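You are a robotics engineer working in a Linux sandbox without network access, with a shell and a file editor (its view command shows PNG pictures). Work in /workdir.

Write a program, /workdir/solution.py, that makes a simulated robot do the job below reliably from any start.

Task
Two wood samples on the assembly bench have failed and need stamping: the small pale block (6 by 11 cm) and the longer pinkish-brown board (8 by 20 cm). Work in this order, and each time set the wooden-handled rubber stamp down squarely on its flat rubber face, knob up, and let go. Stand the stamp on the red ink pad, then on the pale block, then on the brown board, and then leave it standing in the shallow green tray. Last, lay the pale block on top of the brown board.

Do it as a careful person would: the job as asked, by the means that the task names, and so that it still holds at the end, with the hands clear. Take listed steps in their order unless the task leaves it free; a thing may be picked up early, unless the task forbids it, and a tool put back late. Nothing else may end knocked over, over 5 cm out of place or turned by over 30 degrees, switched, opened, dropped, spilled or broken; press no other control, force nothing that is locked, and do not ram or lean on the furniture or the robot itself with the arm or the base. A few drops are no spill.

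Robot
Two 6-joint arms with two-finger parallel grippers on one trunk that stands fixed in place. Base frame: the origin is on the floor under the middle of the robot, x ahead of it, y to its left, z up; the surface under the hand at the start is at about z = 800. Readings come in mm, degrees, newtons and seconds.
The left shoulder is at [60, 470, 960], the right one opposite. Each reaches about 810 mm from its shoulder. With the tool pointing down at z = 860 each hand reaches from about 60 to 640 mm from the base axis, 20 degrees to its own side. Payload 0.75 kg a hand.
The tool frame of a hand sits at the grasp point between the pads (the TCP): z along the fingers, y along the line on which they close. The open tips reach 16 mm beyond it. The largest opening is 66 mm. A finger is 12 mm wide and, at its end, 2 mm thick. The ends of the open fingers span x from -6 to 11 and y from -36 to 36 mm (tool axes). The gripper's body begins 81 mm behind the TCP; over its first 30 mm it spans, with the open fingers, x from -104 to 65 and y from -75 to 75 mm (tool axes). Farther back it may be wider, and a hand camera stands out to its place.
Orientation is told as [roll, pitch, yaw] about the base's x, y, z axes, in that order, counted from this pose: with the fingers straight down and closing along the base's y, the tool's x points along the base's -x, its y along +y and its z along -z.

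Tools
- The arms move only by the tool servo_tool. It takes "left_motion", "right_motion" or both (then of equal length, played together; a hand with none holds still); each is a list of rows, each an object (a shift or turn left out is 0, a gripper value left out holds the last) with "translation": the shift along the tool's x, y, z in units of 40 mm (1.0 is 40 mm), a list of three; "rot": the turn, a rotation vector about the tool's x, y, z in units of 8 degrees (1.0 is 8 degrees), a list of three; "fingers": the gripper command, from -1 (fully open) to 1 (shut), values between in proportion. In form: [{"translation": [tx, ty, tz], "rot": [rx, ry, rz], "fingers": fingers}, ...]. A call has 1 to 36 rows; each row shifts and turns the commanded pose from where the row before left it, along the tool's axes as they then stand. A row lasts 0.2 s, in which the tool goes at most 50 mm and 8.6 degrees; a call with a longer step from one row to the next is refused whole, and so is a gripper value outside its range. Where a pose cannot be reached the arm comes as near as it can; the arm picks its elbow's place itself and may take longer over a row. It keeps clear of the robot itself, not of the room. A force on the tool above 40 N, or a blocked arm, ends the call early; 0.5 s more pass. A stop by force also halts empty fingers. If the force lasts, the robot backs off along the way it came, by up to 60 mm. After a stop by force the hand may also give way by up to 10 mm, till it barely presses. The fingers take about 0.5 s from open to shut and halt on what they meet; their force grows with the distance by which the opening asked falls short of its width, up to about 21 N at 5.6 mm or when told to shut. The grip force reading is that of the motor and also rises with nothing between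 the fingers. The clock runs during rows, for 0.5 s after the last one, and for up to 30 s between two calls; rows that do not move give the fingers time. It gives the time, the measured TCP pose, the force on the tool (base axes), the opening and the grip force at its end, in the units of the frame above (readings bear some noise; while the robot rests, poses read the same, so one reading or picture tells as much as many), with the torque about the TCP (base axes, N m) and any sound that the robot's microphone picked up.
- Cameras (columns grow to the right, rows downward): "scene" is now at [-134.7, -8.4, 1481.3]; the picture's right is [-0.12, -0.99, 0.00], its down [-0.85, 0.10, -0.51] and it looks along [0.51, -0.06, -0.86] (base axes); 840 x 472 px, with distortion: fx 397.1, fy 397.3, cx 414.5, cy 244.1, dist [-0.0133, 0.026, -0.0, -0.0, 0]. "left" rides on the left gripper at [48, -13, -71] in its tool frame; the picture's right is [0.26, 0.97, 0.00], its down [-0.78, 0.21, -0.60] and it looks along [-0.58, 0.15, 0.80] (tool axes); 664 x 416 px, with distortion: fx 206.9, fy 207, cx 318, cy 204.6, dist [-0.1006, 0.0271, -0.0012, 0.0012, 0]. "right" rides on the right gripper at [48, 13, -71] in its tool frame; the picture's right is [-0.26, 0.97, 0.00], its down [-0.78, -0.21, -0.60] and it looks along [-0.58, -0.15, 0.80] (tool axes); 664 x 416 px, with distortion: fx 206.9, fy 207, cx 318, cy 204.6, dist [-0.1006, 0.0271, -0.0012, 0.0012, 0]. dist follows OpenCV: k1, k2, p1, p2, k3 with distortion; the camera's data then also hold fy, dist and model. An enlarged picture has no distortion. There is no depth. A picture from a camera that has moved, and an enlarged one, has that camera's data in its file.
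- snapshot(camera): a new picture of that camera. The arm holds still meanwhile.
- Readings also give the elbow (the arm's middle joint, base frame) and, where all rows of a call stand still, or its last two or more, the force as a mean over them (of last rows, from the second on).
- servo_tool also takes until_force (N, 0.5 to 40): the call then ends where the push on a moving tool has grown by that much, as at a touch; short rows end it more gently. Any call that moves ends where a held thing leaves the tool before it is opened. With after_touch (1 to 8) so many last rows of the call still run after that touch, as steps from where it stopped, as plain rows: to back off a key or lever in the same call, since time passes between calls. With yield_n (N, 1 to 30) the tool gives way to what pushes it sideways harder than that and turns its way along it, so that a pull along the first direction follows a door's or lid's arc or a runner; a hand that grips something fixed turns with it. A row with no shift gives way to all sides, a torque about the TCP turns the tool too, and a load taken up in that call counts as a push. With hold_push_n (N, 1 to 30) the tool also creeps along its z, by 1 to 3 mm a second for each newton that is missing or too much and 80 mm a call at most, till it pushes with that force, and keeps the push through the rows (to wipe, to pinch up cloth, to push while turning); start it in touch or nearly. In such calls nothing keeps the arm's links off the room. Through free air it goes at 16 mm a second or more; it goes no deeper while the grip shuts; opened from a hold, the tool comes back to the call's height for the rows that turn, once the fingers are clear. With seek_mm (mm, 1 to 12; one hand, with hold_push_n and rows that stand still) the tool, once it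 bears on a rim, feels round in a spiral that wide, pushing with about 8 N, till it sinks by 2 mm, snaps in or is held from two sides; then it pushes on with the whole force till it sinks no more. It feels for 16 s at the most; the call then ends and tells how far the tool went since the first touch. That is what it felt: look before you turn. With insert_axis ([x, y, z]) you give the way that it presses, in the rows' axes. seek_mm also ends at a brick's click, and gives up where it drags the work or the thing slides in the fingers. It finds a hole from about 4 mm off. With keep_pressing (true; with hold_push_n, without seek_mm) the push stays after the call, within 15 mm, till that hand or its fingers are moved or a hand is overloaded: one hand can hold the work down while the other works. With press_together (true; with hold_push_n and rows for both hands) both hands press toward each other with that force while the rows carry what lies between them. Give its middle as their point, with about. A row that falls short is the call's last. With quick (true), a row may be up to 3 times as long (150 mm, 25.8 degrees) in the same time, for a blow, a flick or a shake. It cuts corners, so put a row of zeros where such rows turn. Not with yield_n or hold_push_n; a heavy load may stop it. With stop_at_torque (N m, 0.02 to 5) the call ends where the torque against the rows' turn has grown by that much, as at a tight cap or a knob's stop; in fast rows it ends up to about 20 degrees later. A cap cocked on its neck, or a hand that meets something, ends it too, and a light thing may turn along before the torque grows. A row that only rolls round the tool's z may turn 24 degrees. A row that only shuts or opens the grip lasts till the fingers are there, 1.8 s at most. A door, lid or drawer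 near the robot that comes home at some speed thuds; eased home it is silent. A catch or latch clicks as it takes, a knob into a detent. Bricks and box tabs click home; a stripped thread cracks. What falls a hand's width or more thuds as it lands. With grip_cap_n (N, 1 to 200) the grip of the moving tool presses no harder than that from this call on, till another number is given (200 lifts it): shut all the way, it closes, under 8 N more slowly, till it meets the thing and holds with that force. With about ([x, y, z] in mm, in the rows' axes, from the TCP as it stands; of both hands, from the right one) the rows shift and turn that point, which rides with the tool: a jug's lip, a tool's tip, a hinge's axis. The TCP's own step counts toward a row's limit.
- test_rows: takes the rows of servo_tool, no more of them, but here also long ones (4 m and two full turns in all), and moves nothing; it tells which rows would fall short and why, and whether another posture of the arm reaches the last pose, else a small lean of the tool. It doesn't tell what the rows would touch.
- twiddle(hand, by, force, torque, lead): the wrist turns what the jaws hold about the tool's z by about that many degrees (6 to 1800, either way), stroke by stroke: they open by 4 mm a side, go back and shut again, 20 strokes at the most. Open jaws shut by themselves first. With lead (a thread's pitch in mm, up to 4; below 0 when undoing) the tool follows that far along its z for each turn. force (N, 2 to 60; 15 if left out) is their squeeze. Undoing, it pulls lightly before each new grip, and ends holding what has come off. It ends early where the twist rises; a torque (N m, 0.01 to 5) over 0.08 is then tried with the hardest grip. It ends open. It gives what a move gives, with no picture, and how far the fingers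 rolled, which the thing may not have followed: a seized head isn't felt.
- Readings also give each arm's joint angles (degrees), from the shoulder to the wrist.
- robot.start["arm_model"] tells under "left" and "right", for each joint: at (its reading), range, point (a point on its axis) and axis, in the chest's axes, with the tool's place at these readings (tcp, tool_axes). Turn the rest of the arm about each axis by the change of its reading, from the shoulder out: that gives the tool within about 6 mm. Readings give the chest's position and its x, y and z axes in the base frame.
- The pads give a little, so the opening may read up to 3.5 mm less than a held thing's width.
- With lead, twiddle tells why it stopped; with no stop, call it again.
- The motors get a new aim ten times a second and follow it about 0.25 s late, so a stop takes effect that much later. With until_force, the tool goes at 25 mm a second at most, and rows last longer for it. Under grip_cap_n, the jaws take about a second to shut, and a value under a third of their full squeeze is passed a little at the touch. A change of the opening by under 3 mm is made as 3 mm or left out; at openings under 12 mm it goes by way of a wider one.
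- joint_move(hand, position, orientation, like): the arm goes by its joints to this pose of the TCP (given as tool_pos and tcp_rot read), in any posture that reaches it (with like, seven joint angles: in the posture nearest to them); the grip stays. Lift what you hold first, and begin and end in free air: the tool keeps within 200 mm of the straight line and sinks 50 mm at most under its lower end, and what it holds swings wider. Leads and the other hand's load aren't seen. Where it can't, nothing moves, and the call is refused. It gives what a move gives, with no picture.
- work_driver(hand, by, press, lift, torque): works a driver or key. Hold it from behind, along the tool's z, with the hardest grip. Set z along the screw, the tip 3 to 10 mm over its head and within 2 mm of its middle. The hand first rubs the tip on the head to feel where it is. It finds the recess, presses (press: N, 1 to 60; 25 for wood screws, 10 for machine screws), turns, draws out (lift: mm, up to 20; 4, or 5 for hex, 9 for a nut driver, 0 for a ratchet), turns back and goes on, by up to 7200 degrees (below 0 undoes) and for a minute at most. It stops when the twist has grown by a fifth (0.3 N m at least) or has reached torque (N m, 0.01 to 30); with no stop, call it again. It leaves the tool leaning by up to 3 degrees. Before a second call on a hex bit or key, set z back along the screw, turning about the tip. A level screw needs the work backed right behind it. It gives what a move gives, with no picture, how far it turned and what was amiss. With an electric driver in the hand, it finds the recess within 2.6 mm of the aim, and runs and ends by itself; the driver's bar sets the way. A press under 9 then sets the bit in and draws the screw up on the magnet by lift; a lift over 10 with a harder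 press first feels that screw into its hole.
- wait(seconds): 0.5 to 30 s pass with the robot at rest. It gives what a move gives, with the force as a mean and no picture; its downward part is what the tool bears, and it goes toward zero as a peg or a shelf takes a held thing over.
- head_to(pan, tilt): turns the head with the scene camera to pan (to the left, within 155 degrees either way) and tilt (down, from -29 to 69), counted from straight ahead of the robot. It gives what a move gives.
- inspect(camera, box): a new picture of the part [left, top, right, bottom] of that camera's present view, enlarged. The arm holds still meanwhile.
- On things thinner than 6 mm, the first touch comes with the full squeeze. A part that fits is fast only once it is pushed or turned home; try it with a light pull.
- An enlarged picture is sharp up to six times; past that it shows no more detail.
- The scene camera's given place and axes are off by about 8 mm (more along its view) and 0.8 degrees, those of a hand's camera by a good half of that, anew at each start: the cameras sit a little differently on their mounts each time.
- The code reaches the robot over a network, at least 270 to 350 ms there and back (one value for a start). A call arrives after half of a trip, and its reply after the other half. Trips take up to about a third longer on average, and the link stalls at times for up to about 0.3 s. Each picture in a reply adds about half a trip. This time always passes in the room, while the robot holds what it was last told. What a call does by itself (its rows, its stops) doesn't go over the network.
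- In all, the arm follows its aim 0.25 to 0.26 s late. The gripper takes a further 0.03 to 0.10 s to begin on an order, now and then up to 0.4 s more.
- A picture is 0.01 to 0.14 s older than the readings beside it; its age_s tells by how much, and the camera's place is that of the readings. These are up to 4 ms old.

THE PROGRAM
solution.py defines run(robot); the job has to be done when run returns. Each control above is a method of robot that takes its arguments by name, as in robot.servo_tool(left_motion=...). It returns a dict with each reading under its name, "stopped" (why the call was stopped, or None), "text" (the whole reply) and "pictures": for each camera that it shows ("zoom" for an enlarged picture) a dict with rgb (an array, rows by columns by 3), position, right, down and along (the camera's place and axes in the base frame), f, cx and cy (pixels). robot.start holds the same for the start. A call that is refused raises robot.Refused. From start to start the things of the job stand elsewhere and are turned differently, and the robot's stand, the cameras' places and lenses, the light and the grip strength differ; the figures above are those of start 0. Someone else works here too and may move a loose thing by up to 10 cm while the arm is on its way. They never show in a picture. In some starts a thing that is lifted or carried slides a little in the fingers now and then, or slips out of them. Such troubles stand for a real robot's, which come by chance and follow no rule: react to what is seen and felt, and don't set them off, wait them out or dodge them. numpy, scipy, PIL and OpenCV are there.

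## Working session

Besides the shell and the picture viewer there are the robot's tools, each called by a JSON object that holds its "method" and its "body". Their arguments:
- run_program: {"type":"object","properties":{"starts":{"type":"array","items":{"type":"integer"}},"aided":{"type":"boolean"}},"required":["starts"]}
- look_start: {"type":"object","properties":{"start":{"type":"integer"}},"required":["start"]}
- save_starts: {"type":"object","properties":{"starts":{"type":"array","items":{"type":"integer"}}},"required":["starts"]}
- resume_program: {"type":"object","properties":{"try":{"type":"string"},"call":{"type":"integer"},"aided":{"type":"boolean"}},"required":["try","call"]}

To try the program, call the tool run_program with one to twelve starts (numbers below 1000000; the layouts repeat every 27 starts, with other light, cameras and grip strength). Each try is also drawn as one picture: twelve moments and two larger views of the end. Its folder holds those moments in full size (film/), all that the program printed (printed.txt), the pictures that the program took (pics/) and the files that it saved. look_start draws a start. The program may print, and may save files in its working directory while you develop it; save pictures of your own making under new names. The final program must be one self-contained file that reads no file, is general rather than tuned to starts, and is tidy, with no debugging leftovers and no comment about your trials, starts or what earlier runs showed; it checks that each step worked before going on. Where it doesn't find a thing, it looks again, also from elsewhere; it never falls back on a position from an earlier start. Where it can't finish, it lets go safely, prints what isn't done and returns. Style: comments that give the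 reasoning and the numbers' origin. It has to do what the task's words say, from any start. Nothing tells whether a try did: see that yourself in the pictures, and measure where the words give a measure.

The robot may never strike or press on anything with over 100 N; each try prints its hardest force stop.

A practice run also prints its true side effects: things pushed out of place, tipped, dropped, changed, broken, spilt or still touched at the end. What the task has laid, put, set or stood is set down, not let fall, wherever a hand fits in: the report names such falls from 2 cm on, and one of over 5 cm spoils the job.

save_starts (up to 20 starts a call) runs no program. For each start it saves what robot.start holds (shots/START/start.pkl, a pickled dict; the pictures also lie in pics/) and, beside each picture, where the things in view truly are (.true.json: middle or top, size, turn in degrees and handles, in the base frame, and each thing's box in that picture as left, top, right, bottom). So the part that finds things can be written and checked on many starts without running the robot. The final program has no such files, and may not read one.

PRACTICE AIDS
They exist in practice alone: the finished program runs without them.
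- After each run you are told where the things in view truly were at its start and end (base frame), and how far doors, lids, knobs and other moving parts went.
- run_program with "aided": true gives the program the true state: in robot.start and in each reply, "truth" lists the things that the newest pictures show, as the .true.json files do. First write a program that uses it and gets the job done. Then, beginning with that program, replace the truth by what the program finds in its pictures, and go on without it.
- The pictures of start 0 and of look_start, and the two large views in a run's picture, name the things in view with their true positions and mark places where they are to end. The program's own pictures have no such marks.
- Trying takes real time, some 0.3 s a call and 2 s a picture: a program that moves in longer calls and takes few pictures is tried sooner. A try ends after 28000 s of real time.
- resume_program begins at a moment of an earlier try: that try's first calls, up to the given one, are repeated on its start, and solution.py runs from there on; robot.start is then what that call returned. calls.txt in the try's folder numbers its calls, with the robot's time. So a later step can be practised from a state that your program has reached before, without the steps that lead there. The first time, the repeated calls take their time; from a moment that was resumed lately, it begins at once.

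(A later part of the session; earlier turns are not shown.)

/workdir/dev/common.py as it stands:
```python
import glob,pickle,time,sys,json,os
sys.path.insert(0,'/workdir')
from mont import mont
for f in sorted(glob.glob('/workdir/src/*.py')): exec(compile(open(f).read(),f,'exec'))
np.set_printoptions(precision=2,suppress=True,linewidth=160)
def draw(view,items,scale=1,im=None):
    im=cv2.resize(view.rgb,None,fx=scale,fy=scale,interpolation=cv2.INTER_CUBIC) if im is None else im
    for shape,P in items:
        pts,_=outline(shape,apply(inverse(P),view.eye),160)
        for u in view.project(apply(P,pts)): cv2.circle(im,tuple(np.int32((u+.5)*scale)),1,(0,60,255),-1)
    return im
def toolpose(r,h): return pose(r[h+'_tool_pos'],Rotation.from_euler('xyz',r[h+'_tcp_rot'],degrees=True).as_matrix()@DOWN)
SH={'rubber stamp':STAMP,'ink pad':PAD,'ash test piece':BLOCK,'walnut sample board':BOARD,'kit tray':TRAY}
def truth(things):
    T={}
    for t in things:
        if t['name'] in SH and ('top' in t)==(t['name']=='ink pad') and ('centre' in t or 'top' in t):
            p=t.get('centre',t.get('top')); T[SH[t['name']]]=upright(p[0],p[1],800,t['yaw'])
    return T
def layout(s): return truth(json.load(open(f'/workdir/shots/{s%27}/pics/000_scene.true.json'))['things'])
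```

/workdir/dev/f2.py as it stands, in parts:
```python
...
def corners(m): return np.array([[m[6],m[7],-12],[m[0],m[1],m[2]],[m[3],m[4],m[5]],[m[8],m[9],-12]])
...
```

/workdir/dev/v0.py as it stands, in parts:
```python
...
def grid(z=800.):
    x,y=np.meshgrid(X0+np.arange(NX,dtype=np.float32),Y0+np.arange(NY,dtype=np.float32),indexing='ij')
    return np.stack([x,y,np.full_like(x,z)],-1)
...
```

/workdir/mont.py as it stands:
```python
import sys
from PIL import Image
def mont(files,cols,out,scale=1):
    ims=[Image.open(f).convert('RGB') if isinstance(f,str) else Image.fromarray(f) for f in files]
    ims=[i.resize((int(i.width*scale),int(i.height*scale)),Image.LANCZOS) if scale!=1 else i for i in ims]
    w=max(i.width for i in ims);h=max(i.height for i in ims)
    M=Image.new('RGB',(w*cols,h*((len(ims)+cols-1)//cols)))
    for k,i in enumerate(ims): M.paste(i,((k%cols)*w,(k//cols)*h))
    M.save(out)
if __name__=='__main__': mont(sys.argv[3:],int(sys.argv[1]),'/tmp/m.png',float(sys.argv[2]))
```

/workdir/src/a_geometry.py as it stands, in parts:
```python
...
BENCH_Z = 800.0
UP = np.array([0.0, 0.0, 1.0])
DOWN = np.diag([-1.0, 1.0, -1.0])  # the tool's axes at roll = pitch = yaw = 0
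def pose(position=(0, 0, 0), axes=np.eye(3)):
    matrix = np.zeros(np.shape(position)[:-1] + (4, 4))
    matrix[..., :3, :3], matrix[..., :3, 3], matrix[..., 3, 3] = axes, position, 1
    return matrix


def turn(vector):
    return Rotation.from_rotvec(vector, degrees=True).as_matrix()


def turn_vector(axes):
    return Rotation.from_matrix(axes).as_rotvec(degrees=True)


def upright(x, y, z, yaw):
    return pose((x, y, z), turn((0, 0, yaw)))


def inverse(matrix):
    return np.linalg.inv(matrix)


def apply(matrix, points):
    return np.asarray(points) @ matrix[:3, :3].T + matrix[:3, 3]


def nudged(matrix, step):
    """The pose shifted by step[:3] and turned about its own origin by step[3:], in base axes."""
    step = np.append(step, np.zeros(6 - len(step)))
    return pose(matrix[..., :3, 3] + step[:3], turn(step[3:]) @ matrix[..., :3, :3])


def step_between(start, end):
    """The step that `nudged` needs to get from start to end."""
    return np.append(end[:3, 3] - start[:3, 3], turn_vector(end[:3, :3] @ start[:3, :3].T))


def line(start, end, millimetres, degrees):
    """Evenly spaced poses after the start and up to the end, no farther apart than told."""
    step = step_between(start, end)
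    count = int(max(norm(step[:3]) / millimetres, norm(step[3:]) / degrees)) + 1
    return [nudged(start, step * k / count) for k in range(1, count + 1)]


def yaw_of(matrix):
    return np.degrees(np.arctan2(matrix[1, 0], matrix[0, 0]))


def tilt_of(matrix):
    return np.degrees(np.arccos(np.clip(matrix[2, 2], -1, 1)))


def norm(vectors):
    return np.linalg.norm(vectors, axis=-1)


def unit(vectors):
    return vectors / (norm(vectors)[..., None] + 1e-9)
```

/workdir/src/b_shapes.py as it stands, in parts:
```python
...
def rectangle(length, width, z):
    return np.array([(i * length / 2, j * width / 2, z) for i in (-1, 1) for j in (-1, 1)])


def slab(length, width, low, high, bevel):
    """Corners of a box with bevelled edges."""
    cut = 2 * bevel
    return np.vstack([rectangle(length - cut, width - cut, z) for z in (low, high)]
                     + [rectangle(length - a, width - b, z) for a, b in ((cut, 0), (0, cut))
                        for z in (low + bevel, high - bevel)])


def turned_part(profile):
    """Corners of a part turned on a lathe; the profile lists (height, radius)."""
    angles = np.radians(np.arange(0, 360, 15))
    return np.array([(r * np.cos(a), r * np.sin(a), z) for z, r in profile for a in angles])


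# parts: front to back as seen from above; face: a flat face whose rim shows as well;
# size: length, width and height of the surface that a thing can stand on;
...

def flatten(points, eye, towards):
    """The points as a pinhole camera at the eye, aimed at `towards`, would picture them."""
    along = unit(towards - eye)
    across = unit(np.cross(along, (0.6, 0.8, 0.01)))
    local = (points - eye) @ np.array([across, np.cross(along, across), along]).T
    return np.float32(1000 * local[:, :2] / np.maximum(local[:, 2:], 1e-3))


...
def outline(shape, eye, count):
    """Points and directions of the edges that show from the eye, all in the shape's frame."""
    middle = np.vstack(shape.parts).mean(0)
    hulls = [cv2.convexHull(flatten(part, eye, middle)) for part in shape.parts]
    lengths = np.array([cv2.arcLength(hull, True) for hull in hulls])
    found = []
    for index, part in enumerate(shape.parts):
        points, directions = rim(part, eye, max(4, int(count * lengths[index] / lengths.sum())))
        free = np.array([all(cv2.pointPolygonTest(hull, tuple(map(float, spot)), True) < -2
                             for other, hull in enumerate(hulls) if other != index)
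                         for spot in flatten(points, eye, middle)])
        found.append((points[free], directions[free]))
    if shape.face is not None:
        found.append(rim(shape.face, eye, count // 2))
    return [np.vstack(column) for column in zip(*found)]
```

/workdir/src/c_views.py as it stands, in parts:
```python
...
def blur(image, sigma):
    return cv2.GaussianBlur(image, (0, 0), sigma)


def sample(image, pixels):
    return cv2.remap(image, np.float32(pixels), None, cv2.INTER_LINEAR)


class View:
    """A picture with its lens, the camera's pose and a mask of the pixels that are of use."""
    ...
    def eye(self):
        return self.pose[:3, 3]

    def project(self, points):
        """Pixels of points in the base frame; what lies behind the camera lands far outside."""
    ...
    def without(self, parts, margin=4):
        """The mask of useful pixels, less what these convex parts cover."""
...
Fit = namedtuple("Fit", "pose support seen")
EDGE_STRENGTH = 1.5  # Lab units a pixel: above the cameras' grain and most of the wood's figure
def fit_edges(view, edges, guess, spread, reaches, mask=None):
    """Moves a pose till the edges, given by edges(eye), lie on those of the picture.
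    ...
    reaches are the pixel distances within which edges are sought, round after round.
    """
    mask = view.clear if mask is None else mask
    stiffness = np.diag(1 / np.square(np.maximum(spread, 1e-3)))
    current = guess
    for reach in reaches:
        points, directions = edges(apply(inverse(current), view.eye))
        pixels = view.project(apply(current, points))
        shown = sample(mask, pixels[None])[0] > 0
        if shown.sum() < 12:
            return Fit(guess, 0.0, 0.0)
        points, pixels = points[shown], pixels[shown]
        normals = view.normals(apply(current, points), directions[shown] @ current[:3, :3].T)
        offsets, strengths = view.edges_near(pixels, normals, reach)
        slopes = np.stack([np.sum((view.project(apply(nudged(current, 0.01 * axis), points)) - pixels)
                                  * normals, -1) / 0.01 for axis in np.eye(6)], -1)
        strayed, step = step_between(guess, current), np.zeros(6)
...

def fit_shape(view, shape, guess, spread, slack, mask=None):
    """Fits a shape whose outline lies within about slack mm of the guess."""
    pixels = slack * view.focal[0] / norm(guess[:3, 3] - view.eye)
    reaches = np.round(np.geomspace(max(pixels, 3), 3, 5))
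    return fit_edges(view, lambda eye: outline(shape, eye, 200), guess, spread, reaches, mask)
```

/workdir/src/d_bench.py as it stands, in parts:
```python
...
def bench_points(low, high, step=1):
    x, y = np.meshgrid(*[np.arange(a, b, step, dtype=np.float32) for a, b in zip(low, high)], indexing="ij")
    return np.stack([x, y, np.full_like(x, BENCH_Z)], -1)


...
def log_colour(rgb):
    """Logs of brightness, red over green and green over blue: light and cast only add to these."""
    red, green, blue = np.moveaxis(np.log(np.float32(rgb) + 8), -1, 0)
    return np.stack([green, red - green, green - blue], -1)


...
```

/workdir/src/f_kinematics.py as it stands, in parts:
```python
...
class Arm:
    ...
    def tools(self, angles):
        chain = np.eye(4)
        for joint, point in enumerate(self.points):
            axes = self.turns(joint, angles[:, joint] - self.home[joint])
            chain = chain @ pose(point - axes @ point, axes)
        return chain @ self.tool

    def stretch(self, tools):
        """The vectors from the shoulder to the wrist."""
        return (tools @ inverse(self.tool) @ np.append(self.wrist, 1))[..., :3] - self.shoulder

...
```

View /tmp/m.png

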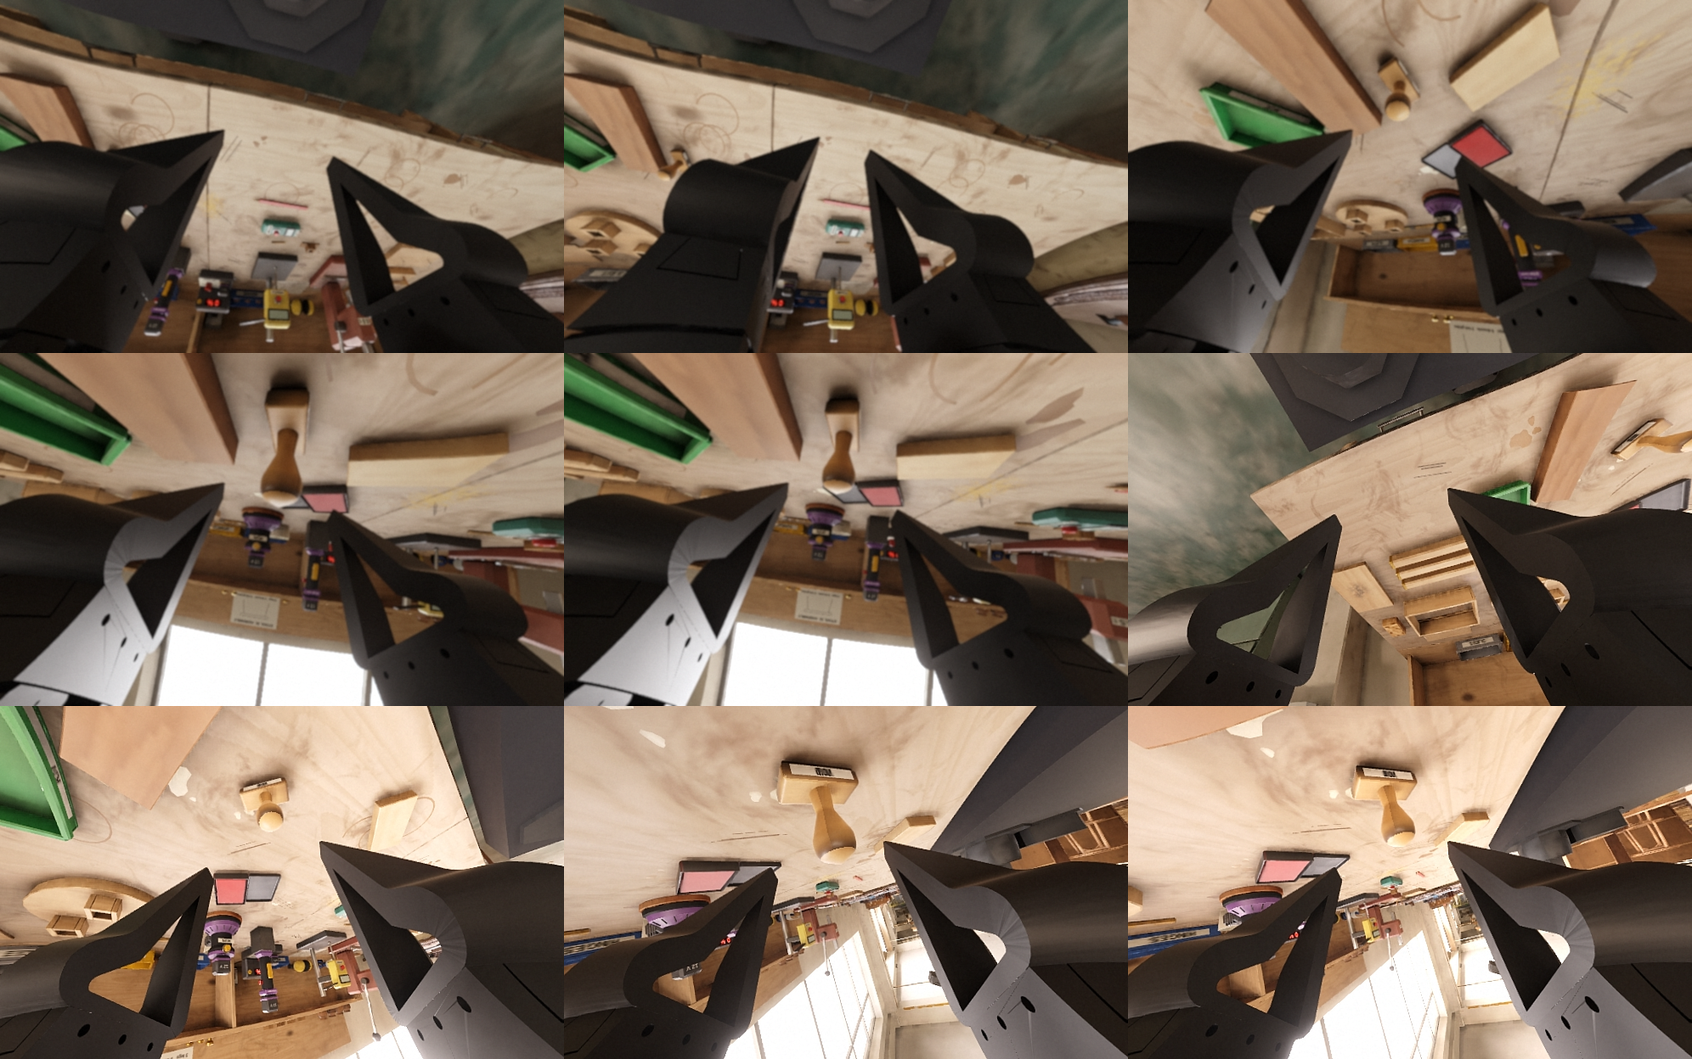

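```bash
cd /workdir && python3 - <<'E'
import re
p='src/b_shapes.py'; s=open(p).read()
a=s.index('# parts: front to back'); b=s.index('def flatten')
s=s[:a]+'''def grid(length, width, z, count=5):
    return np.array([(x * length, y * width, z) for x in np.linspace(-0.5, 0.5, count)
                     for y in np.linspace(-0.5, 0.5, count)])


class Shape:
    def __init__(self, name, parts, face, size, tint, swatch=None):
        self.name, self.parts = name, parts
        self.face = face  # a flat face whose rim shows as well as the outline
        self.size = np.array(size)  # length and width of its standing room or its foot, and its height
        self.tint = np.array(tint)  # its log_colour less that of the bench
        self.swatch = grid(0.7 * size[0], 0.7 * size[1], size[2]) if swatch is None else swatch
        self.corners = np.vstack(parts)

    def __str__(self):
        return self.name


# The sizes are the task's where it gives them; the rest, and the tints, are measured from pictures.
STAMP = Shape("stamp",
              [turned_part([(34.5, 7.2), (56, 15.8), (62, 16), (67, 15.1), (71.2, 12.5), (78, 0.1)]),
               turned_part([(15.5, 8.7), (34.5, 7.2)]),
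               np.vstack([slab(62, 30, 1.5, 15.5, 1.5), rectangle(59, 27, 0)])],
              None, (62, 30, 78), (-0.16, 0.12, 0.22), grid(12, 12, 59))
PAD = Shape("ink pad", [slab(108.5, 70, 0, 16.8, 1)], rectangle(99, 62, 14), (96, 58, 14), (-0.8, 0.79, -0.09))
BLOCK = Shape("pale block", [slab(110, 60, 0, 18, 1)], rectangle(109, 59, 17.5), (110, 60, 18), (0.18, -0.01, 0.03))
BOARD = Shape("brown board", [slab(200, 80, 0, 30, 1)], rectangle(199, 79, 29.5), (200, 80, 30), (-0.09, 0.09, 0.06))
TRAY = Shape("green tray", [np.vstack([slab(178, 116.5, 22, 31, 1.5), rectangle(168, 107.5, 0)])],
             rectangle(160, 102, 28.5), (154, 94, 4), (-0.04, -0.38, 0.14))
TRAY.swatch = grid(90, 40, 12)


def bodies(things):
    """The convex parts of all things of a {shape: pose} dictionary, in the base frame."""
    return [apply(place, part) for shape, place in things.items() for part in shape.parts]


'''+s[b:]
s=s.replace("middle = np.vstack(shape.parts).mean(0)","middle = shape.corners.mean(0)")
open(p,'w').write(s)
p='src/d_bench.py'; s=open(p).read()
s=re.sub(r' *view.dbg = .*\n','',s); open(p,'w').write(s)
E
cat > src/e_search.py <<'E'


# ---------------------------------------------------------------------------
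# Searching a picture for a shape
# ---------------------------------------------------------------------------

WORK_AREA = np.array([(190, -520), (760, 560)])  # all of the bench that the hands can reach
DIRECTIONS = 12


class Finder:
    """Finds and judges shapes in the part of a view that a mask leaves."""

    def __init__(self, view, mask):
        self.view, self.mask = view, mask

    @cached_property
    def tints(self):
        """The picture's colours relative to the bench's, which rids them of light and cast."""
        colours = log_colour(blur(self.view.rgb, 1.5))
        pixels = self.view.project(bench_points(*WORK_AREA, 5))
        bench = sample(colours, pixels)[sample(self.view.clear, pixels) > 0]
        return colours - np.median(bench[bench[:, 0] > np.percentile(bench[:, 0], 90) - 0.6], axis=0)

    def has_tint(self, shape, points):
        """For rows of points, whether each has about the shape's colour or is hidden."""
        pixels = self.view.project(points)
        leeway = np.array([0.3, 0.08, 0.1]) + 0.5 * np.abs(shape.tint)
        return (np.all(np.abs(sample(self.tints, pixels) - shape.tint) < leeway, axis=-1)
                | (sample(self.mask, pixels) == 0))

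    def fit(self, shape, guess, spread, slack):
        """Fits a shape whose outline lies within about slack mm of the guess."""
        pixels = slack * self.view.focal[0] / norm(guess[:3, 3] - self.view.eye)
        reaches = np.round(np.geomspace(max(pixels, 3), 3, 5))
        found = fit_edges(self.view, lambda eye: outline(shape, eye, 200), guess, spread, reaches, self.mask)
        coloured = self.has_tint(shape, apply(found.pose, shape.swatch)[None]).mean()
        return found._replace(support=found.support * min(1, 0.4 + coloured))

    def refine(self, shape, guess, spread, slack):
        """A fit, tried again from 4 mm off to each side: a thing's twin edges can trap it."""
        best = self.fit(shape, guess, spread, slack)
        if best.support > 0.9:
            return best
        hops = (self.fit(shape, best.pose @ pose(hop), spread, 3)
                for hop in ((4, 0, 0), (-4, 0, 0), (0, 4, 0), (0, -4, 0)))
        return max([best, *hops], key=merit)

    def edge_maps(self, scale):
        """For each of several directions, how near a pixel is to an edge across it (0 to 1)."""
        small = blur(cv2.resize(self.view.lab, None, fx=scale, fy=scale, interpolation=cv2.INTER_AREA), 0.8)
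        dx, dy = (cv2.Sobel(small, cv2.CV_32F, *order, scale=1 / 8) for order in ((1, 0), (0, 1)))
        angles = np.arange(DIRECTIONS) * np.pi / DIRECTIONS
        slopes = np.float32([norm(dx * np.cos(angle) + dy * np.sin(angle)) for angle in angles])
        across = np.clip((slopes - 1.5 * np.roll(slopes, DIRECTIONS // 2, 0)) / (2 * EDGE_STRENGTH), 0, 1)
        maps = np.array([cv2.dilate(layer, np.ones((5, 5), np.uint8)) for layer in across])
        # What can't be seen speaks neither for a place nor against it.
        maps[:, cv2.resize(self.mask, small.shape[1::-1], interpolation=cv2.INTER_NEAREST) == 0] = 0.3
        return np.pad(maps, ((0, 0), (1, 1), (1, 1)), constant_values=0.3)

    def search(self, shape, spots, rest, spread):
        """The best fit of a shape that rests at one of these spots, turned any way about the vertical.

        rest is its pose relative to the spot, before that turn.
        """
        view = self.view
        middles = (spots + apply(rest, shape.swatch).mean(0))[:, None]
        spots = spots[(self.has_tint(shape, middles) & (sample(view.clear, view.project(middles)) > 0))[:, 0]]
        if not len(spots):
            return Fit(rest, 0.0, 0.0)
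        distance = np.median(norm(spots - view.eye))
        scale = min(1.0, distance / view.focal[0] / 1.3)  # 1.3 mm a pixel: edges count within 3 mm
        maps = self.edge_maps(scale)
        last = np.array(maps.shape[:0:-1]) - 1
        # Upright, every shape looks the same after half a turn. A step moves its ends by 5 mm.
        extent = norm(apply(rest, shape.corners)[:, :2]).max()
        yaws = np.arange(0, 180 if tilt_of(rest) < 1 else 360, np.degrees(5 / extent))
        # Spots close together show the same edges, so they share one outline.
        _, groups = np.unique(np.floor(spots[:, :2] / (0.25 * distance)), axis=0, return_inverse=True)
        trials = []
        for group, yaw in itertools.product(range(groups.max() + 1), yaws):
            members = spots[groups == group]
            middle = members.mean(0)
            placed = upright(*middle, yaw) @ rest
            points, directions = outline(shape, apply(inverse(placed), view.eye), 40)
            points = apply(placed, points)
            normals = view.normals(points, directions @ placed[:3, :3].T)
            layers = np.int32(np.round(np.arctan2(*normals.T[::-1]) * DIRECTIONS / np.pi)) % DIRECTIONS
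            pixels = view.project(points + (members - middle)[:, None])
            columns, rows = np.moveaxis(np.int32(np.clip((pixels + 0.5) * scale + 1, 0, last)), -1, 0)
            scores = maps[layers, rows, columns].mean(1)
            trials.append((scores.max(), upright(*members[scores.argmax()], yaw) @ rest))
        picked = []
        for _, trial in sorted(trials, key=lambda pair: -pair[0]):
            steps = [step_between(other, trial) for other in picked]
            if all(norm(step[:3]) > 8 or norm(step[3:]) > 15 for step in steps):
                picked.append(trial)
            if len(picked) == 12:
                break
        best = max((self.fit(shape, trial, spread, 4) for trial in picked), key=merit)
        return self.refine(shape, best.pose, spread, 2)


def merit(fit):
    return fit.support * np.sqrt(fit.seen)
E
python3 - <<'E'
p='/workdir/src/c_views.py'; s=open(p).read()
s=s[:s.index('\n\ndef fit_shape')]; open(p,'w').write(s)
E
cat > dev/e2.py <<'E'
from common import *
def mosaic(tiles):
    f=1500.; W,H=2460,920; canvas=np.zeros((H,W,3),np.uint8)
    for t in tiles:
        s=f/t['f']; A=np.array([[s,0,W/2-s*t['cx']],[0,s,H/2-s*t['cy']]])
        cv2.warpAffine(t['rgb'],A,(W,H),dst=canvas,flags=cv2.INTER_LINEAR,borderMode=cv2.BORDER_TRANSPARENT)
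    return dict(tiles[0],rgb=canvas,f=f,cx=W/2,cy=H/2)
def sim(M,T):
    A=np.array([M[n][:2,3] for n in M]); B=np.array([T[n][:2,3] for n in M])
    z=lambda a:(a-a.mean(0))@[1,1j]; k=np.vdot(z(A),z(B))/np.vdot(z(A),z(A)); print('  scale',abs(k).round(4),'rot',np.degrees(np.angle(k)).round(2),'shift',(B-A).mean(0),'res',abs(z(A)*k-z(B)))
if __name__=='__main__':
  for s in (1,8,12,19,22):
    log=pickle.load(open(f'runs/005_start{s}/log.pkl','rb'))
    v=View(mosaic([r['pictures']['zoom'] for t,r in log if t=='tile'])); T=layout(s); M={}; print('start',s)
    G=bench_points(*WORK_AREA,4).reshape(-1,3); F=Finder(v,v.clear)
    for sh in (PAD,TRAY,BOARD,BLOCK,STAMP):
        t0=time.time(); f=F.search(sh,G,np.eye(4),np.array([15,15,15,1,1,6])); M[sh]=f.pose
        print('  ',sh,'%.1fs'%(time.time()-t0),'%.2f'%merit(f),f.pose[:3,3]-T[sh][:3,3],turn_vector(f.pose[:3,:3]@upright(0,0,0,yaw_of(f.pose))[:3,:3].T),round((yaw_of(f.pose)-yaw_of(T[sh])+90)%180-90,1))
    sim(M,T); pickle.dump({k.name:P for k,P in M.items()},open(f'/tmp/M{s}.pkl','wb'))
E
python3 dev/e2.py
```

```text
start 1Traceback (most recent call last):
  File "/workdir/dev/e2.py", line 17, in <module>
    t0=time.time(); f=F.search(sh,G,np.eye(4),np.array([15,15,15,1,1,6])); M[sh]=f.pose
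                      ~~~~~~~~^^^^^^^^^^^^^^^^^^^^^^^^^^^^^^^^^^^^^^^^^^^
  File "/workdir/src/e_search.py", line 68, in search
    spots = spots[(self.has_tint(shape, middles) & (sample(view.clear, view.project(middles)) > 0))[:, 0]]
                   ~~~~~~~~~~~~~^^^^^^^^^^^^^^^^
  File "/workdir/src/e_search.py", line 29, in has_tint
    return (np.all(np.abs(sample(self.tints, pixels) - shape.tint) < leeway, axis=-1)
                          ~~~~~~^^^^^^^^^^^^^^^^^^^^
  File "/workdir/src/c_views.py", line 11, in sample
    return cv2.remap(image, np.float32(pixels), None, cv2.INTER_LINEAR)
           ~~~~~~~~~^^^^^^^^^^^^^^^^^^^^^^^^^^^^^^^^^^^^^^^^^^^^^^^^^^^
cv2.error: OpenCV(4.12.0) /io/opencv/modules/imgproc/src/imgwarp.cpp:1713: error: (-215:Assertion failed) dst.cols < SHRT_MAX && dst.rows < SHRT_MAX && src.cols < SHRT_MAX && src.rows < SHRT_MAX in function 'remap'
```

```bash
cd /workdir && python3 - <<'E'
p='/workdir/src/c_views.py'; s=open(p).read()
s=s.replace('''    return cv2.remap(image, np.float32(pixels), None, cv2.INTER_LINEAR)
''','''    """The image's values at any array of pixels; 0 outside."""
    count, channels = pixels.size // 2, image.shape[2:]
    table = np.resize(np.float32(pixels), (count // 256 + 1, 256, 2))  # remap wants a table
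    values = cv2.remap(image, table, None, cv2.INTER_LINEAR)
    return values.reshape(-1, *channels)[:count].reshape(pixels.shape[:-1] + channels)
''').replace("sample(mask, pixels[None])[0] > 0","sample(mask, pixels) > 0"); open(p,'w').write(s)
p='/workdir/src/e_search.py'; s=open(p).read()
s=s.replace("apply(found.pose, shape.swatch)[None])","apply(found.pose, shape.swatch))").replace("(spots + apply(rest, shape.swatch).mean(0))[:, None]","spots + apply(rest, shape.swatch).mean(0)").replace("spots[(self.has_tint(shape, middles) & (sample(view.clear, view.project(middles)) > 0))[:, 0]]","spots[self.has_tint(shape, middles) & (sample(view.clear, view.project(middles)) > 0)]").replace("For rows of points, whether each has","Whether each point has"); open(p,'w').write(s)
E
python3 dev/e2.py
```

```text
start 1
   ink pad 0.7s 0.92 [12.76 19.25  2.06] [-0.11 -0.49 -0.  ] 0.3
   green tray 0.7s 0.91 [13.91 17.26  4.97] [-0.29  0.1   0.  ] 1.0
   brown board 7.6s 0.97 [12.2  16.19  5.06] [ 0.62  0.48 -0.  ] 0.9
   pale block 4.1s 1.00 [14.88 17.65 -0.77] [-0.79 -0.17 -0.  ] 0.1
   stamp 1.3s 1.00 [ 36.42  22.46 -21.86] [-0.31  0.18  0.  ] 0.2
  scale 0.9968 rot 0.22 shift [-18.03 -18.56] res [ 6.22  3.22  5.85  3.98 18.67]
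start 8
   ink pad 0.5s 0.93 [10.99 11.19 -1.23] [ 0.62 -0.99  0.  ] 1.2
   green tray 0.7s 0.84 [6.67 7.29 0.47] [-1.4   1.4   0.02] -0.2
   brown board 7.3s 0.92 [3.92 6.   5.32] [0.31 0.71 0.  ] 1.3
   pale block 4.3s 0.90 [1.08 9.16 5.31] [ 0.27  0.27 -0.  ] 0.7
   stamp 1.4s 0.93 [ 22.25  13.11 -15.75] [ 0.26  0.08 -0.  ] 0.7
  scale 0.9892 rot -0.36 shift [-8.98 -9.35] res [ 1.23  4.55  3.74  6.49 14.04]
start 12
   ink pad 0.6s 0.97 [-2.15 -2.07 -8.24] [ 0.08  0.19 -0.  ] 0.5
   green tray 0.7s 0.92 [ 0.91 -5.96 -8.73] [-0.33  0.4   0.  ] 0.6
   brown board 7.5s 0.97 [-7.11 -3.44  1.81] [0.1  1.41 0.  ] 0.4
   pale block 4.5s 0.96 [-6.24 -3.92 -1.5 ] [ 0.77  1.14 -0.  ] 0.2
   stamp 1.3s 0.96 [  2.31  -4.37 -10.92] [0.2  0.53 0.  ] 0.7
  scale 0.9927 rot -0.39 shift [2.46 3.95] res [0.49 1.46 5.15 1.58 5.22]
start 19
   ink pad 0.5s 0.89 [  3.08  -4.   -26.92] [ 0.05 -0.39  0.  ] -0.0
   green tray 0.8s 0.91 [ -4.66  -3.63 -19.99] [0.02 0.3  0.  ] 0.1
   brown board 7.9s 0.96 [ -7.4   -2.46 -14.55] [-0.28  1.03  0.  ] -0.3
   pale block 4.4s 0.99 [ -3.25  -2.73 -18.83] [0.12 0.85 0.  ] 0.3
   stamp 1.4s 0.92 [ 12.19  -4.33 -36.  ] [-0.52  0.12 -0.  ] 0.2
  scale 0.9907 rot 0.99 shift [0.01 3.43] res [ 2.13  3.27  5.95  5.53 11.71]
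start 22
   ink pad 0.6s 0.95 [-26.29   4.    15.69] [-3.03 -0.87  0.04] -0.7
   green tray 0.7s 0.77 [-4.31  8.53  1.8 ] [-0.35  1.28 -0.  ] 0.1
   brown board 8.4s 0.99 [-0.8   6.26 -4.79] [-0.36  0.62 -0.  ] 0.1
   pale block 4.5s 0.99 [-5.91  6.63 -1.42] [-0.51  0.63  0.  ] 0.3
   stamp 1.3s 0.93 [  8.16  13.68 -18.85] [-0.24  1.91 -0.01] 0.6
  scale 1.0301 rot 0.16 shift [ 5.83 -7.82] res [15.5   7.04  3.04  4.35 15.51]
```

```bash
cd /workdir && cat > src/g_hand.py <<'E'


# ---------------------------------------------------------------------------
# A hand: moving it accurately in spite of soft joints, and looking through its camera
# ---------------------------------------------------------------------------

class Trouble(Exception):
    """A step didn't go as planned; it is begun again from a fresh look."""


# Measured: a joint trails its command by this many degrees, whichever way it last turned.
FRICTION = np.array([0.1, 1.0, 0.5, 0.25, 0.3, 0.12])
OPEN, SHUT, OPENING = -1.0, 1.0, 66.0

# One finger in tool axes, with y counted from its pad: the corners of its tip's outline as the
# hand's camera sees it, and a hull round all of it.
FINGERTIP = np.array([(14.1, 13.4, -12), (8.65, 0.3, 16.5), (-1.2, -0.1, 15.5), (-11, 2.6, -12)])
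FINGER_HULL = np.array([(9, 0, 17), (-2, 0, 16), (25, 0, -35), (25, 30, -40), (22, 50, -55),
                        (-40, 0, -75), (-40, 80, -75), (20, 80, -75), (20, 0, -75)])


def both_fingers(points, width):
    return [(points + (0, width / 2, 0)) * (1, side, 1) for side in (-1, 1)]


def fingertip_edges(width):
    points, directions = [], []
    for corners in both_fingers(FINGERTIP, width):
        for start, end, count in zip(corners, corners[1:], (14, 8, 14)):
            points += [start + share * (end - start) for share in np.linspace(0.15, 0.85, count)]
            directions += [unit(end - start)] * count
    return np.array(points), np.array(directions)


class Hand:
    def __init__(self, robot, side):
        self.robot, self.side = robot, side
        self.arm = Arm(robot.start, side)
        self.note(robot.start)
        self.aim = self.read  # the commanded pose, which rows are counted from
        self.heading = np.zeros(6)  # the way that each joint last turned
        self.sag = np.zeros(6)  # what else each joint lacks of its command
        self.error = np.zeros(6)  # the step from the pose as read to the true one
        self.given_mount = inverse(self.read) @ View(robot.start["pictures"][side]).pose
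        self.mount = self.given_mount  # the camera in the tool's frame
        self.grip = None  # while a thing is held: the tool's pose in the thing's frame

    @property
    def pose(self):
        return nudged(self.read, self.error)

    def note(self, reply):
        axes = Rotation.from_euler("xyz", reply[f"{self.side}_tcp_rot"], degrees=True).as_matrix()
        self.read = pose(reply[f"{self.side}_tool_pos"], axes @ DOWN)
        self.width = reply[f"{self.side}_gripper_width"]

    def angles(self, tools):
        return self.arm.angles(nudged(np.asarray(tools), -self.error))

    def send(self, rows):
        reply = self.robot.servo_tool(**{f"{self.side}_motion": rows})
        self.note(reply)
        if reply["stopped"]:
            self.aim, self.heading, self.sag = self.read, np.zeros(6), np.zeros(6)
            raise Trouble(f"the {self.side} arm stopped: {reply['stopped']}")

    def set_fingers(self, value):
        self.send([{"fingers": value}, {"fingers": value}])

    def follow(self, path):
        """Passes through true poses, one a row, leading each joint by its friction and sag."""
        for first in range(0, len(path), 12):  # the sag changes with the reach, so it is taken anew
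            angles = self.angles([self.pose, *path[first:first + 12]])
            rounding = step_between(self.arm.tools(self.arm.angles(self.aim))[0], self.aim)
            commands, rows = [], []
            for before, after in zip(angles, angles[1:]):
                # Under 0.1 degrees, about a millimetre, isn't worth taking up all the slack for.
                self.heading = np.clip(self.heading + (after - before) / 0.05, -1, 1)
                commands.append(after + self.sag + self.heading * FRICTION)
            for command in nudged(self.arm.tools(np.array(commands)), rounding):
                for aim in line(self.aim, command, 48, 8.2):  # a row takes 50 mm and 8.6 degrees
                    step, self.aim = inverse(self.aim) @ aim, aim
                    rows.append({"translation": (step[:3, 3] / 40).tolist(),
                                 "rot": (turn_vector(step[:3, :3]) / 8).tolist()})
            self.send(rows)
            self.sag = self.arm.angles(self.aim)[0] - self.arm.angles(self.read)[0] - self.heading * FRICTION
            log("   move", self.side, len(rows), "miss", step_between(self.pose, path[first:first + 12][-1]), "head", self.heading, "sag", self.sag)  # DEV

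    def move(self, goal, pace=15):
        """Goes straight to a true pose, by `pace` mm a row."""
        self.follow(line(self.pose, goal, pace, pace / 4))

    def is_at(self, goal, tolerance):
        """Whether the hand is within the tolerance (mm along the tool's x, y, z) and 2 degrees."""
        miss = step_between(self.pose, goal)
        return np.all(np.abs(miss[:3] @ goal[:3, :3]) < tolerance) and norm(miss[3:]) < 2

    def settle(self, goal, tolerance, pace=15):
        for _ in range(4):
            self.move(goal, pace)
            if self.is_at(goal, tolerance):
                return

    def travel(self, goal):
        """Goes to a distant pose in free air, turning the wrist the way round that its joints allow."""
        start, end = self.angles([self.pose, goal])
        count = int(max(norm(goal[:3, 3] - self.pose[:3, 3]) / 30, np.abs(end - start).max() / 6)) + 2
        path = nudged(self.arm.tools(np.linspace(start, end, count)), self.error)
        path[:, :3, 3] = np.linspace(self.pose[:3, 3], goal[:3, 3], count)
        self.follow(path[1:])

    def lower(self, goal, beyond):
        """Goes down to the goal, or up to `beyond` mm past it, till something holds the hand up.

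        The force reading is mostly friction, so a touch is told by the hand's staying behind.
        Returns how far above the goal the hand ends.
        """
        behind, free_sag = 0, self.sag
        for _ in range(20):
            height = self.pose[2, 3] - goal[2, 3]
            step = min(height + beyond, max(3, height / 2))
            # 4 mm behind is a push of 4 to 12 N. Short of the goal, a joint may just be sticking.
            if step < 1 or behind > (4 if height < 3 else 10):
                break
            self.move(nudged(goal, (height - step) * UP), 4)
            behind = max(0, behind + self.pose[2, 3] - goal[2, 3] - (height - step))
            log(f"   lower {self.pose[2, 3] - goal[2, 3]:.1f} behind {behind:.1f}")  # DEV
            if self.pose[2, 3] - goal[2, 3] < height - step / 2:
                behind, free_sag = 0, self.sag
        if behind > 2:  # take the push off, or the hand would spring when the fingers open
            self.sag, self.heading = free_sag, np.zeros(6)
            self.follow([self.pose])
            self.sag = free_sag
        return self.pose[2, 3] - goal[2, 3]

    def view(self, picture=None):
        """What the camera shows, from where it is believed to be, with the fingers masked."""
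        view = View(picture or self.robot.snapshot(camera=self.side)["pictures"][self.side])
        self.read = view.pose @ inverse(self.given_mount)
        view.pose = self.pose @ self.mount
        view.clear = view.without([apply(self.pose, hull) for hull in both_fingers(FINGER_HULL, self.width)])
        return view

    def find_mount(self):
        """Corrects the camera's place on the hand, by where the fingertips show in its picture."""
        view = View(self.robot.snapshot(camera=self.side)["pictures"][self.side])
        view.pose = self.given_mount
        edges = fingertip_edges(self.width)
        spread = np.array([4, 4, 5, 0.3, 0.3, 0.3])  # as far as a hand's camera is said to be off
        best = max((fit_edges(view, lambda eye: edges, pose((x, y, 0)), spread, (10, 6, 4, 3, 3))
                    for x, y in itertools.product((-5, 0, 5), repeat=2)), key=lambda fit: fit.support)
        log("mount", self.side, step_between(np.eye(4), best.pose), round(best.support, 2))  # DEV
        if best.support > 0.6:
            self.mount = inverse(best.pose) @ self.given_mount
        return best.support > 0.6
E
cat > src/h_planning.py <<'E'


# ---------------------------------------------------------------------------
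# Planning a transfer: which hand, how it holds the thing and how it sets it down
# ---------------------------------------------------------------------------

CARRY_Z = BENCH_Z + 46  # underside of a carried thing: 15 mm over the board and the tray's rim
BACK_OFF = 60  # from here the fingers are clear of the knob and the camera sees all round it

# Points on the open hand in tool axes: the body as the robot's data give it, with the camera.
BODY = np.vstack([grid(169, 150, -81, 6) + (-19.5, 0, 0), grid(169, 150, -111, 3) + (-19.5, 0, 0),
                  [(66, y, -56) for y in (-35, 0, 35)]])
FINGERS = np.vstack(both_fingers(np.array([(-6, 3, 16), (11, 3, 16), (-12, 13, -12), (14, 13, -12),
                                           (-25, 42, -45), (25, 42, -45)]), OPENING))


def leaning(azimuth, lean):
    """Tool axes with the fingers leaning forward toward the azimuth, and closing level."""
    return turn((0, 0, azimuth)) @ turn((0, -lean, 0)) @ DOWN


def grips_for(shape):
    """Poses of the tool in the thing's frame, and what each costs."""
    grips = []
    if shape is STAMP:
        # The knob is round and widest 59 mm up, so the pads' middle can meet it from any side.
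        # A lean adds reach, and 25 degrees give the camera its best view of the foot.
        for azimuth, lean in itertools.product(range(0, 360, 15), (-60, -50, 5, 15, 25, 35, 43, 50, 56, 62)):
            grips.append((pose((0, 0, 59), leaning(azimuth, lean)) @ pose((-3, 0, -4)), ((lean - 25) / 25) ** 2))
    else:
        # The block fits between the fingers only across its width; their tips stay 3 mm over its underside.
        for azimuth, lean, along in itertools.product((0, 180), range(-30, 50, 10), (-25, -12, 0, 12, 25)):
            grip = pose((along, 0, 0), leaning(azimuth, lean)) @ pose((-3, 0, -9))
            grips.append((nudged(grip, (3 - apply(grip, FINGERS)[:, 2].min()) * UP),
                          ((lean - 10) / 20) ** 2 + (along / 15) ** 2))
    return [np.array(column) for column in zip(*grips)]


def room_left(shape, target, place):
    """How far inside the target's standing room the thing's foot is, at a place in the target's frame."""
    foot = apply(place, rectangle(*shape.size[:2], 0))
    return np.min(target.size[:2] / 2 - np.abs(foot[:, :2]))


def places_on(shape, target, where):
    """Poses in which the thing stands well within the target, and what each costs."""
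    places = []
    for along, yaw in itertools.product((-30, -10, 0, 10, 30), range(0, 360, 6)):
        place = upright(along, 0, target.size[2], yaw)
        askew = abs((yaw + 90) % 180 - 90)
        if room_left(shape, target, place) > 4.5 and askew in (0, 6, 12, 18, 30, 48, 66, 90):
            places.append((where @ place, np.sqrt(askew / 6) + askew / 30 + abs(along) / 10))
    return [np.array(column) for column in zip(*places)]


def distance_to(things, tools, points):
    """For each tool pose, how near these points of the hand come to any of the things."""
    nearest = np.full(len(tools), 100.0)
    for shape, place in things.items():
        local = inverse(place) @ tools
        local = points @ local[:, :3, :3].transpose(0, 2, 1) + local[:, None, :3, 3]
        for low, high in shape.boxes:
            nearest = np.minimum(nearest, norm(local - np.clip(local, low, high)).min(1))
    return nearest


def penalty(value, easy, limit):
    """0 on the easy side, rising to 6 at the limit, and infinite beyond."""
    share = np.maximum((value - easy) / (limit - easy), 0)
    return np.where(share > 1, np.inf, 6 * share ** 2)


def strain(hand, tools, others):
    """The cost of each of these tool poses, infinite where it can't be taken."""
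    angles = hand.angles(tools)
    # The arm is straight at 606 mm; near that, friction reads as a force that stops it.
    cost = penalty(norm(hand.arm.stretch(nudged(tools, -hand.error))), 515, 588)
    cost += penalty(angles[:, 4], 40, 12)  # a straight wrist must spin to follow a small turn
    cost += penalty(np.abs(angles[:, 3]), 30, 150)
    cost += penalty(np.minimum(angles - hand.arm.limits[:, 0], hand.arm.limits[:, 1] - angles).min(1), 20, 5)
    able = np.isfinite(cost)
    lowest = (tools[able, 2, :3] @ BODY.T).min(1) + tools[able, 2, 3] - BENCH_Z
    cost[able] += penalty(lowest, 45, 18)  # the pad's lid and a pencil lie about as high as 17 mm
    cost[able] += penalty(distance_to(others, tools[able], BODY), 25, 6)
    cost[able] += penalty(distance_to(others, tools[able], FINGERS), 8, 1) / 2
    return cost


def carried(shape, grip, tool):
    """The tool's pose, raised or lowered till the thing in it is at carrying height."""
    return nudged(tool, (CARRY_Z - apply(tool @ inverse(grip), shape.corners)[:, 2].min()) * UP)


def route(hand, shape, grip, start, end, others):
    """Tool poses that carry the thing from over the start to over the end, or None.

    The way is straight, or bowed as little as it takes to pass the standing stamp.
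    """
    start, end = carried(shape, grip, start), carried(shape, grip, end)
    straight = [start] + line(start, end, 15, 4)
    sideways = unit(np.cross(UP, end[:3, 3] - start[:3, 3]))
    underside = apply(inverse(grip), grid(*shape.size[:2], 0))
    for bow in (0, 40, -40, 80, -80, 130, -130):
        path = np.array([carried(shape, grip, nudged(tool, bow * np.sin(angle) * sideways))
                         for tool, angle in zip(straight, np.linspace(0, np.pi, len(straight)))])
        if (np.isfinite(strain(hand, path, others)).all() and distance_to(others, path, underside).min() > 12
                and np.abs(np.diff(hand.angles(path), axis=0)).max() < 20):
            return path
    return None


Plan = namedtuple("Plan", "hand grip place cost")


def plan_transfer(hands, shape, where, grips, places, others):
    """The cheapest way to bring the thing from where it is to one of the places, or None."""
    (grips, grip_costs), (places, place_costs) = grips, places
    options = []
    for hand in hands:
        takes = where @ grips
        # Fingers that don't close level would meet the bench beside a thing that lies on it.
        costs = grip_costs + strain(hand, takes, others) + penalty(np.abs(takes[:, 2, 1]), 0.05, 0.25)
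        able = np.flatnonzero(np.isfinite(costs))
        if len(able):
            puts = (places[:, None] @ grips[able]).reshape(-1, 4, 4)
            costs = strain(hand, puts, others).reshape(len(places), -1) + costs[able] + place_costs[:, None]
            options += [Plan(hand, grips[able[j]], places[i], costs[i, j]) for i, j in np.argwhere(costs < np.inf)]
    for plan in sorted(options, key=lambda option: option.cost)[:40]:
        if route(plan.hand, shape, plan.grip, where @ plan.grip, plan.place @ plan.grip, others) is not None:
            return plan
    return None
E
python3 - <<'E'
p='/workdir/src/b_shapes.py'; s=open(p).read()
s=s.replace('''        self.corners = np.vstack(parts)
''','''        self.corners = np.vstack(parts)
        self.boxes = [(part.min(0), part.max(0)) for part in parts]  # what a hand must keep out of
''').replace('''TRAY.swatch = grid(90, 40, 12)
''','''TRAY.swatch = grid(90, 40, 12)
TRAY.boxes = [((-89, -58, 0), (-79, 58, 31)), ((79, -58, 0), (89, 58, 31)),
              ((-89, -58, 0), (89, -49, 31)), ((-89, 49, 0), (89, 58, 31))]
'''); open(p,'w').write(s)
E
cat >> dev/common.py <<'E'
def log(*a): print(*a)
class FakeRobot:
    def __init__(s,start): s.start=start
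E
cat > dev/pl.py <<'E'
from common import *
def desc(hand,T):
    q=hand.angles(T)[0]; return 'r%.0f q4 %.0f q5 %.0f q6 %.0f'%(norm(hand.arm.stretch(T)),*q[3:])
for s in range(27):
    st=pickle.load(open(f'shots/{s}/start.pkl','rb')); hands=[Hand(FakeRobot(st),h) for h in ('left','right')]
    T=layout(s); out=[]; t0=time.time()
    for sh,tg in ((STAMP,PAD),(STAMP,BLOCK),(STAMP,BOARD),(STAMP,TRAY),(BLOCK,BOARD)):
        oth={k:v for k,v in T.items() if k is not sh}; pl=places_on(sh,tg,T[tg])
        p=plan_transfer(hands,sh,T[sh],grips_for(sh),pl,oth)
        if p is None: out.append('NONE'); T[sh]=pl[0][np.argmin(pl[1])]; continue
        rel=inverse(T[tg])@p.place
        out.append('%s c%.1f l%.0f r%.0f/%.0f a%.0f d%.0f'%(p.hand.side[0],p.cost,np.degrees(np.arcsin(-p.grip[2,0])),norm(p.hand.arm.stretch(T[sh]@p.grip)),norm(p.hand.arm.stretch(p.place@p.grip)),(yaw_of(rel)+90)%180-90,rel[0,3])); T[sh]=p.place
    print(s,' | '.join(out),'%.1fs'%(time.time()-t0))
E
python3 dev/pl.py
```

```text
0 r c1.2 l43 r509/533 a0 d-0 | r c1.7 l35 r542/538 a0 d0 | r c0.6 l35 r532/472 a0 d0 | r c0.0 l25 r421/511 a0 d0 | r c3.6 l30 r538/456 a0 d0 1.0s
1 l c1.3 l35 r429/535 a0 d0 | l c0.4 l35 r527/473 a0 d0 | l c0.0 l25 r427/511 a0 d0 | r c0.3 l35 r521/486 a0 d-0 | l c1.8 l10 r511/530 a0 d0 0.7s
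2 l c3.0 l43 r512/551 a0 d0 | r c1.6 l35 r545/531 a0 d-0 | l c0.1 l25 r434/526 a0 d0 | r c0.0 l25 r504/454 a0 d0 | r c9.8 l30 r576/438 a0 d0 0.9s
3 l c1.2 l43 r507/539 a0 d0 | l c2.1 l43 r546/283 a0 d0 | l c0.0 l25 r416/477 a0 d0 | r c0.4 l35 r527/489 a0 d0 | l c1.6 l10 r360/519 a0 d0 0.9s
4 r c1.0 l35 r501/541 a0 d0 | r c1.0 l35 r539/488 a0 d-0 | r c0.2 l35 r503/439 a0 d-0 | r c0.0 l25 r422/439 a0 d-0 | r c3.0 l20 r533/294 a0 d-0 1.2s
5 l c2.2 l43 r527/536 a0 d0 | l c1.8 l43 r538/490 a0 d0 | l c0.0 l25 r450/501 a0 d0 | r c0.0 l25 r508/453 a0 d0 | l c1.8 l20 r429/508 a0 d0 0.9s
6 l c0.0 l25 r505/510 a0 d0 | l c0.0 l25 r502/397 a0 d0 | l c0.0 l25 r372/485 a0 d0 | r c0.1 l25 r522/456 a0 d0 | l c1.5 l10 r340/503 a0 d0 1.0sTraceback (most recent call last):
  File "/workdir/dev/pl.py", line 8, in <module>
    oth={k:v for k,v in T.items() if k is not sh}; pl=places_on(sh,tg,T[tg])
                                                                      ~^^^^
KeyError: <common.Shape object at 0x7f589f168d60>
```

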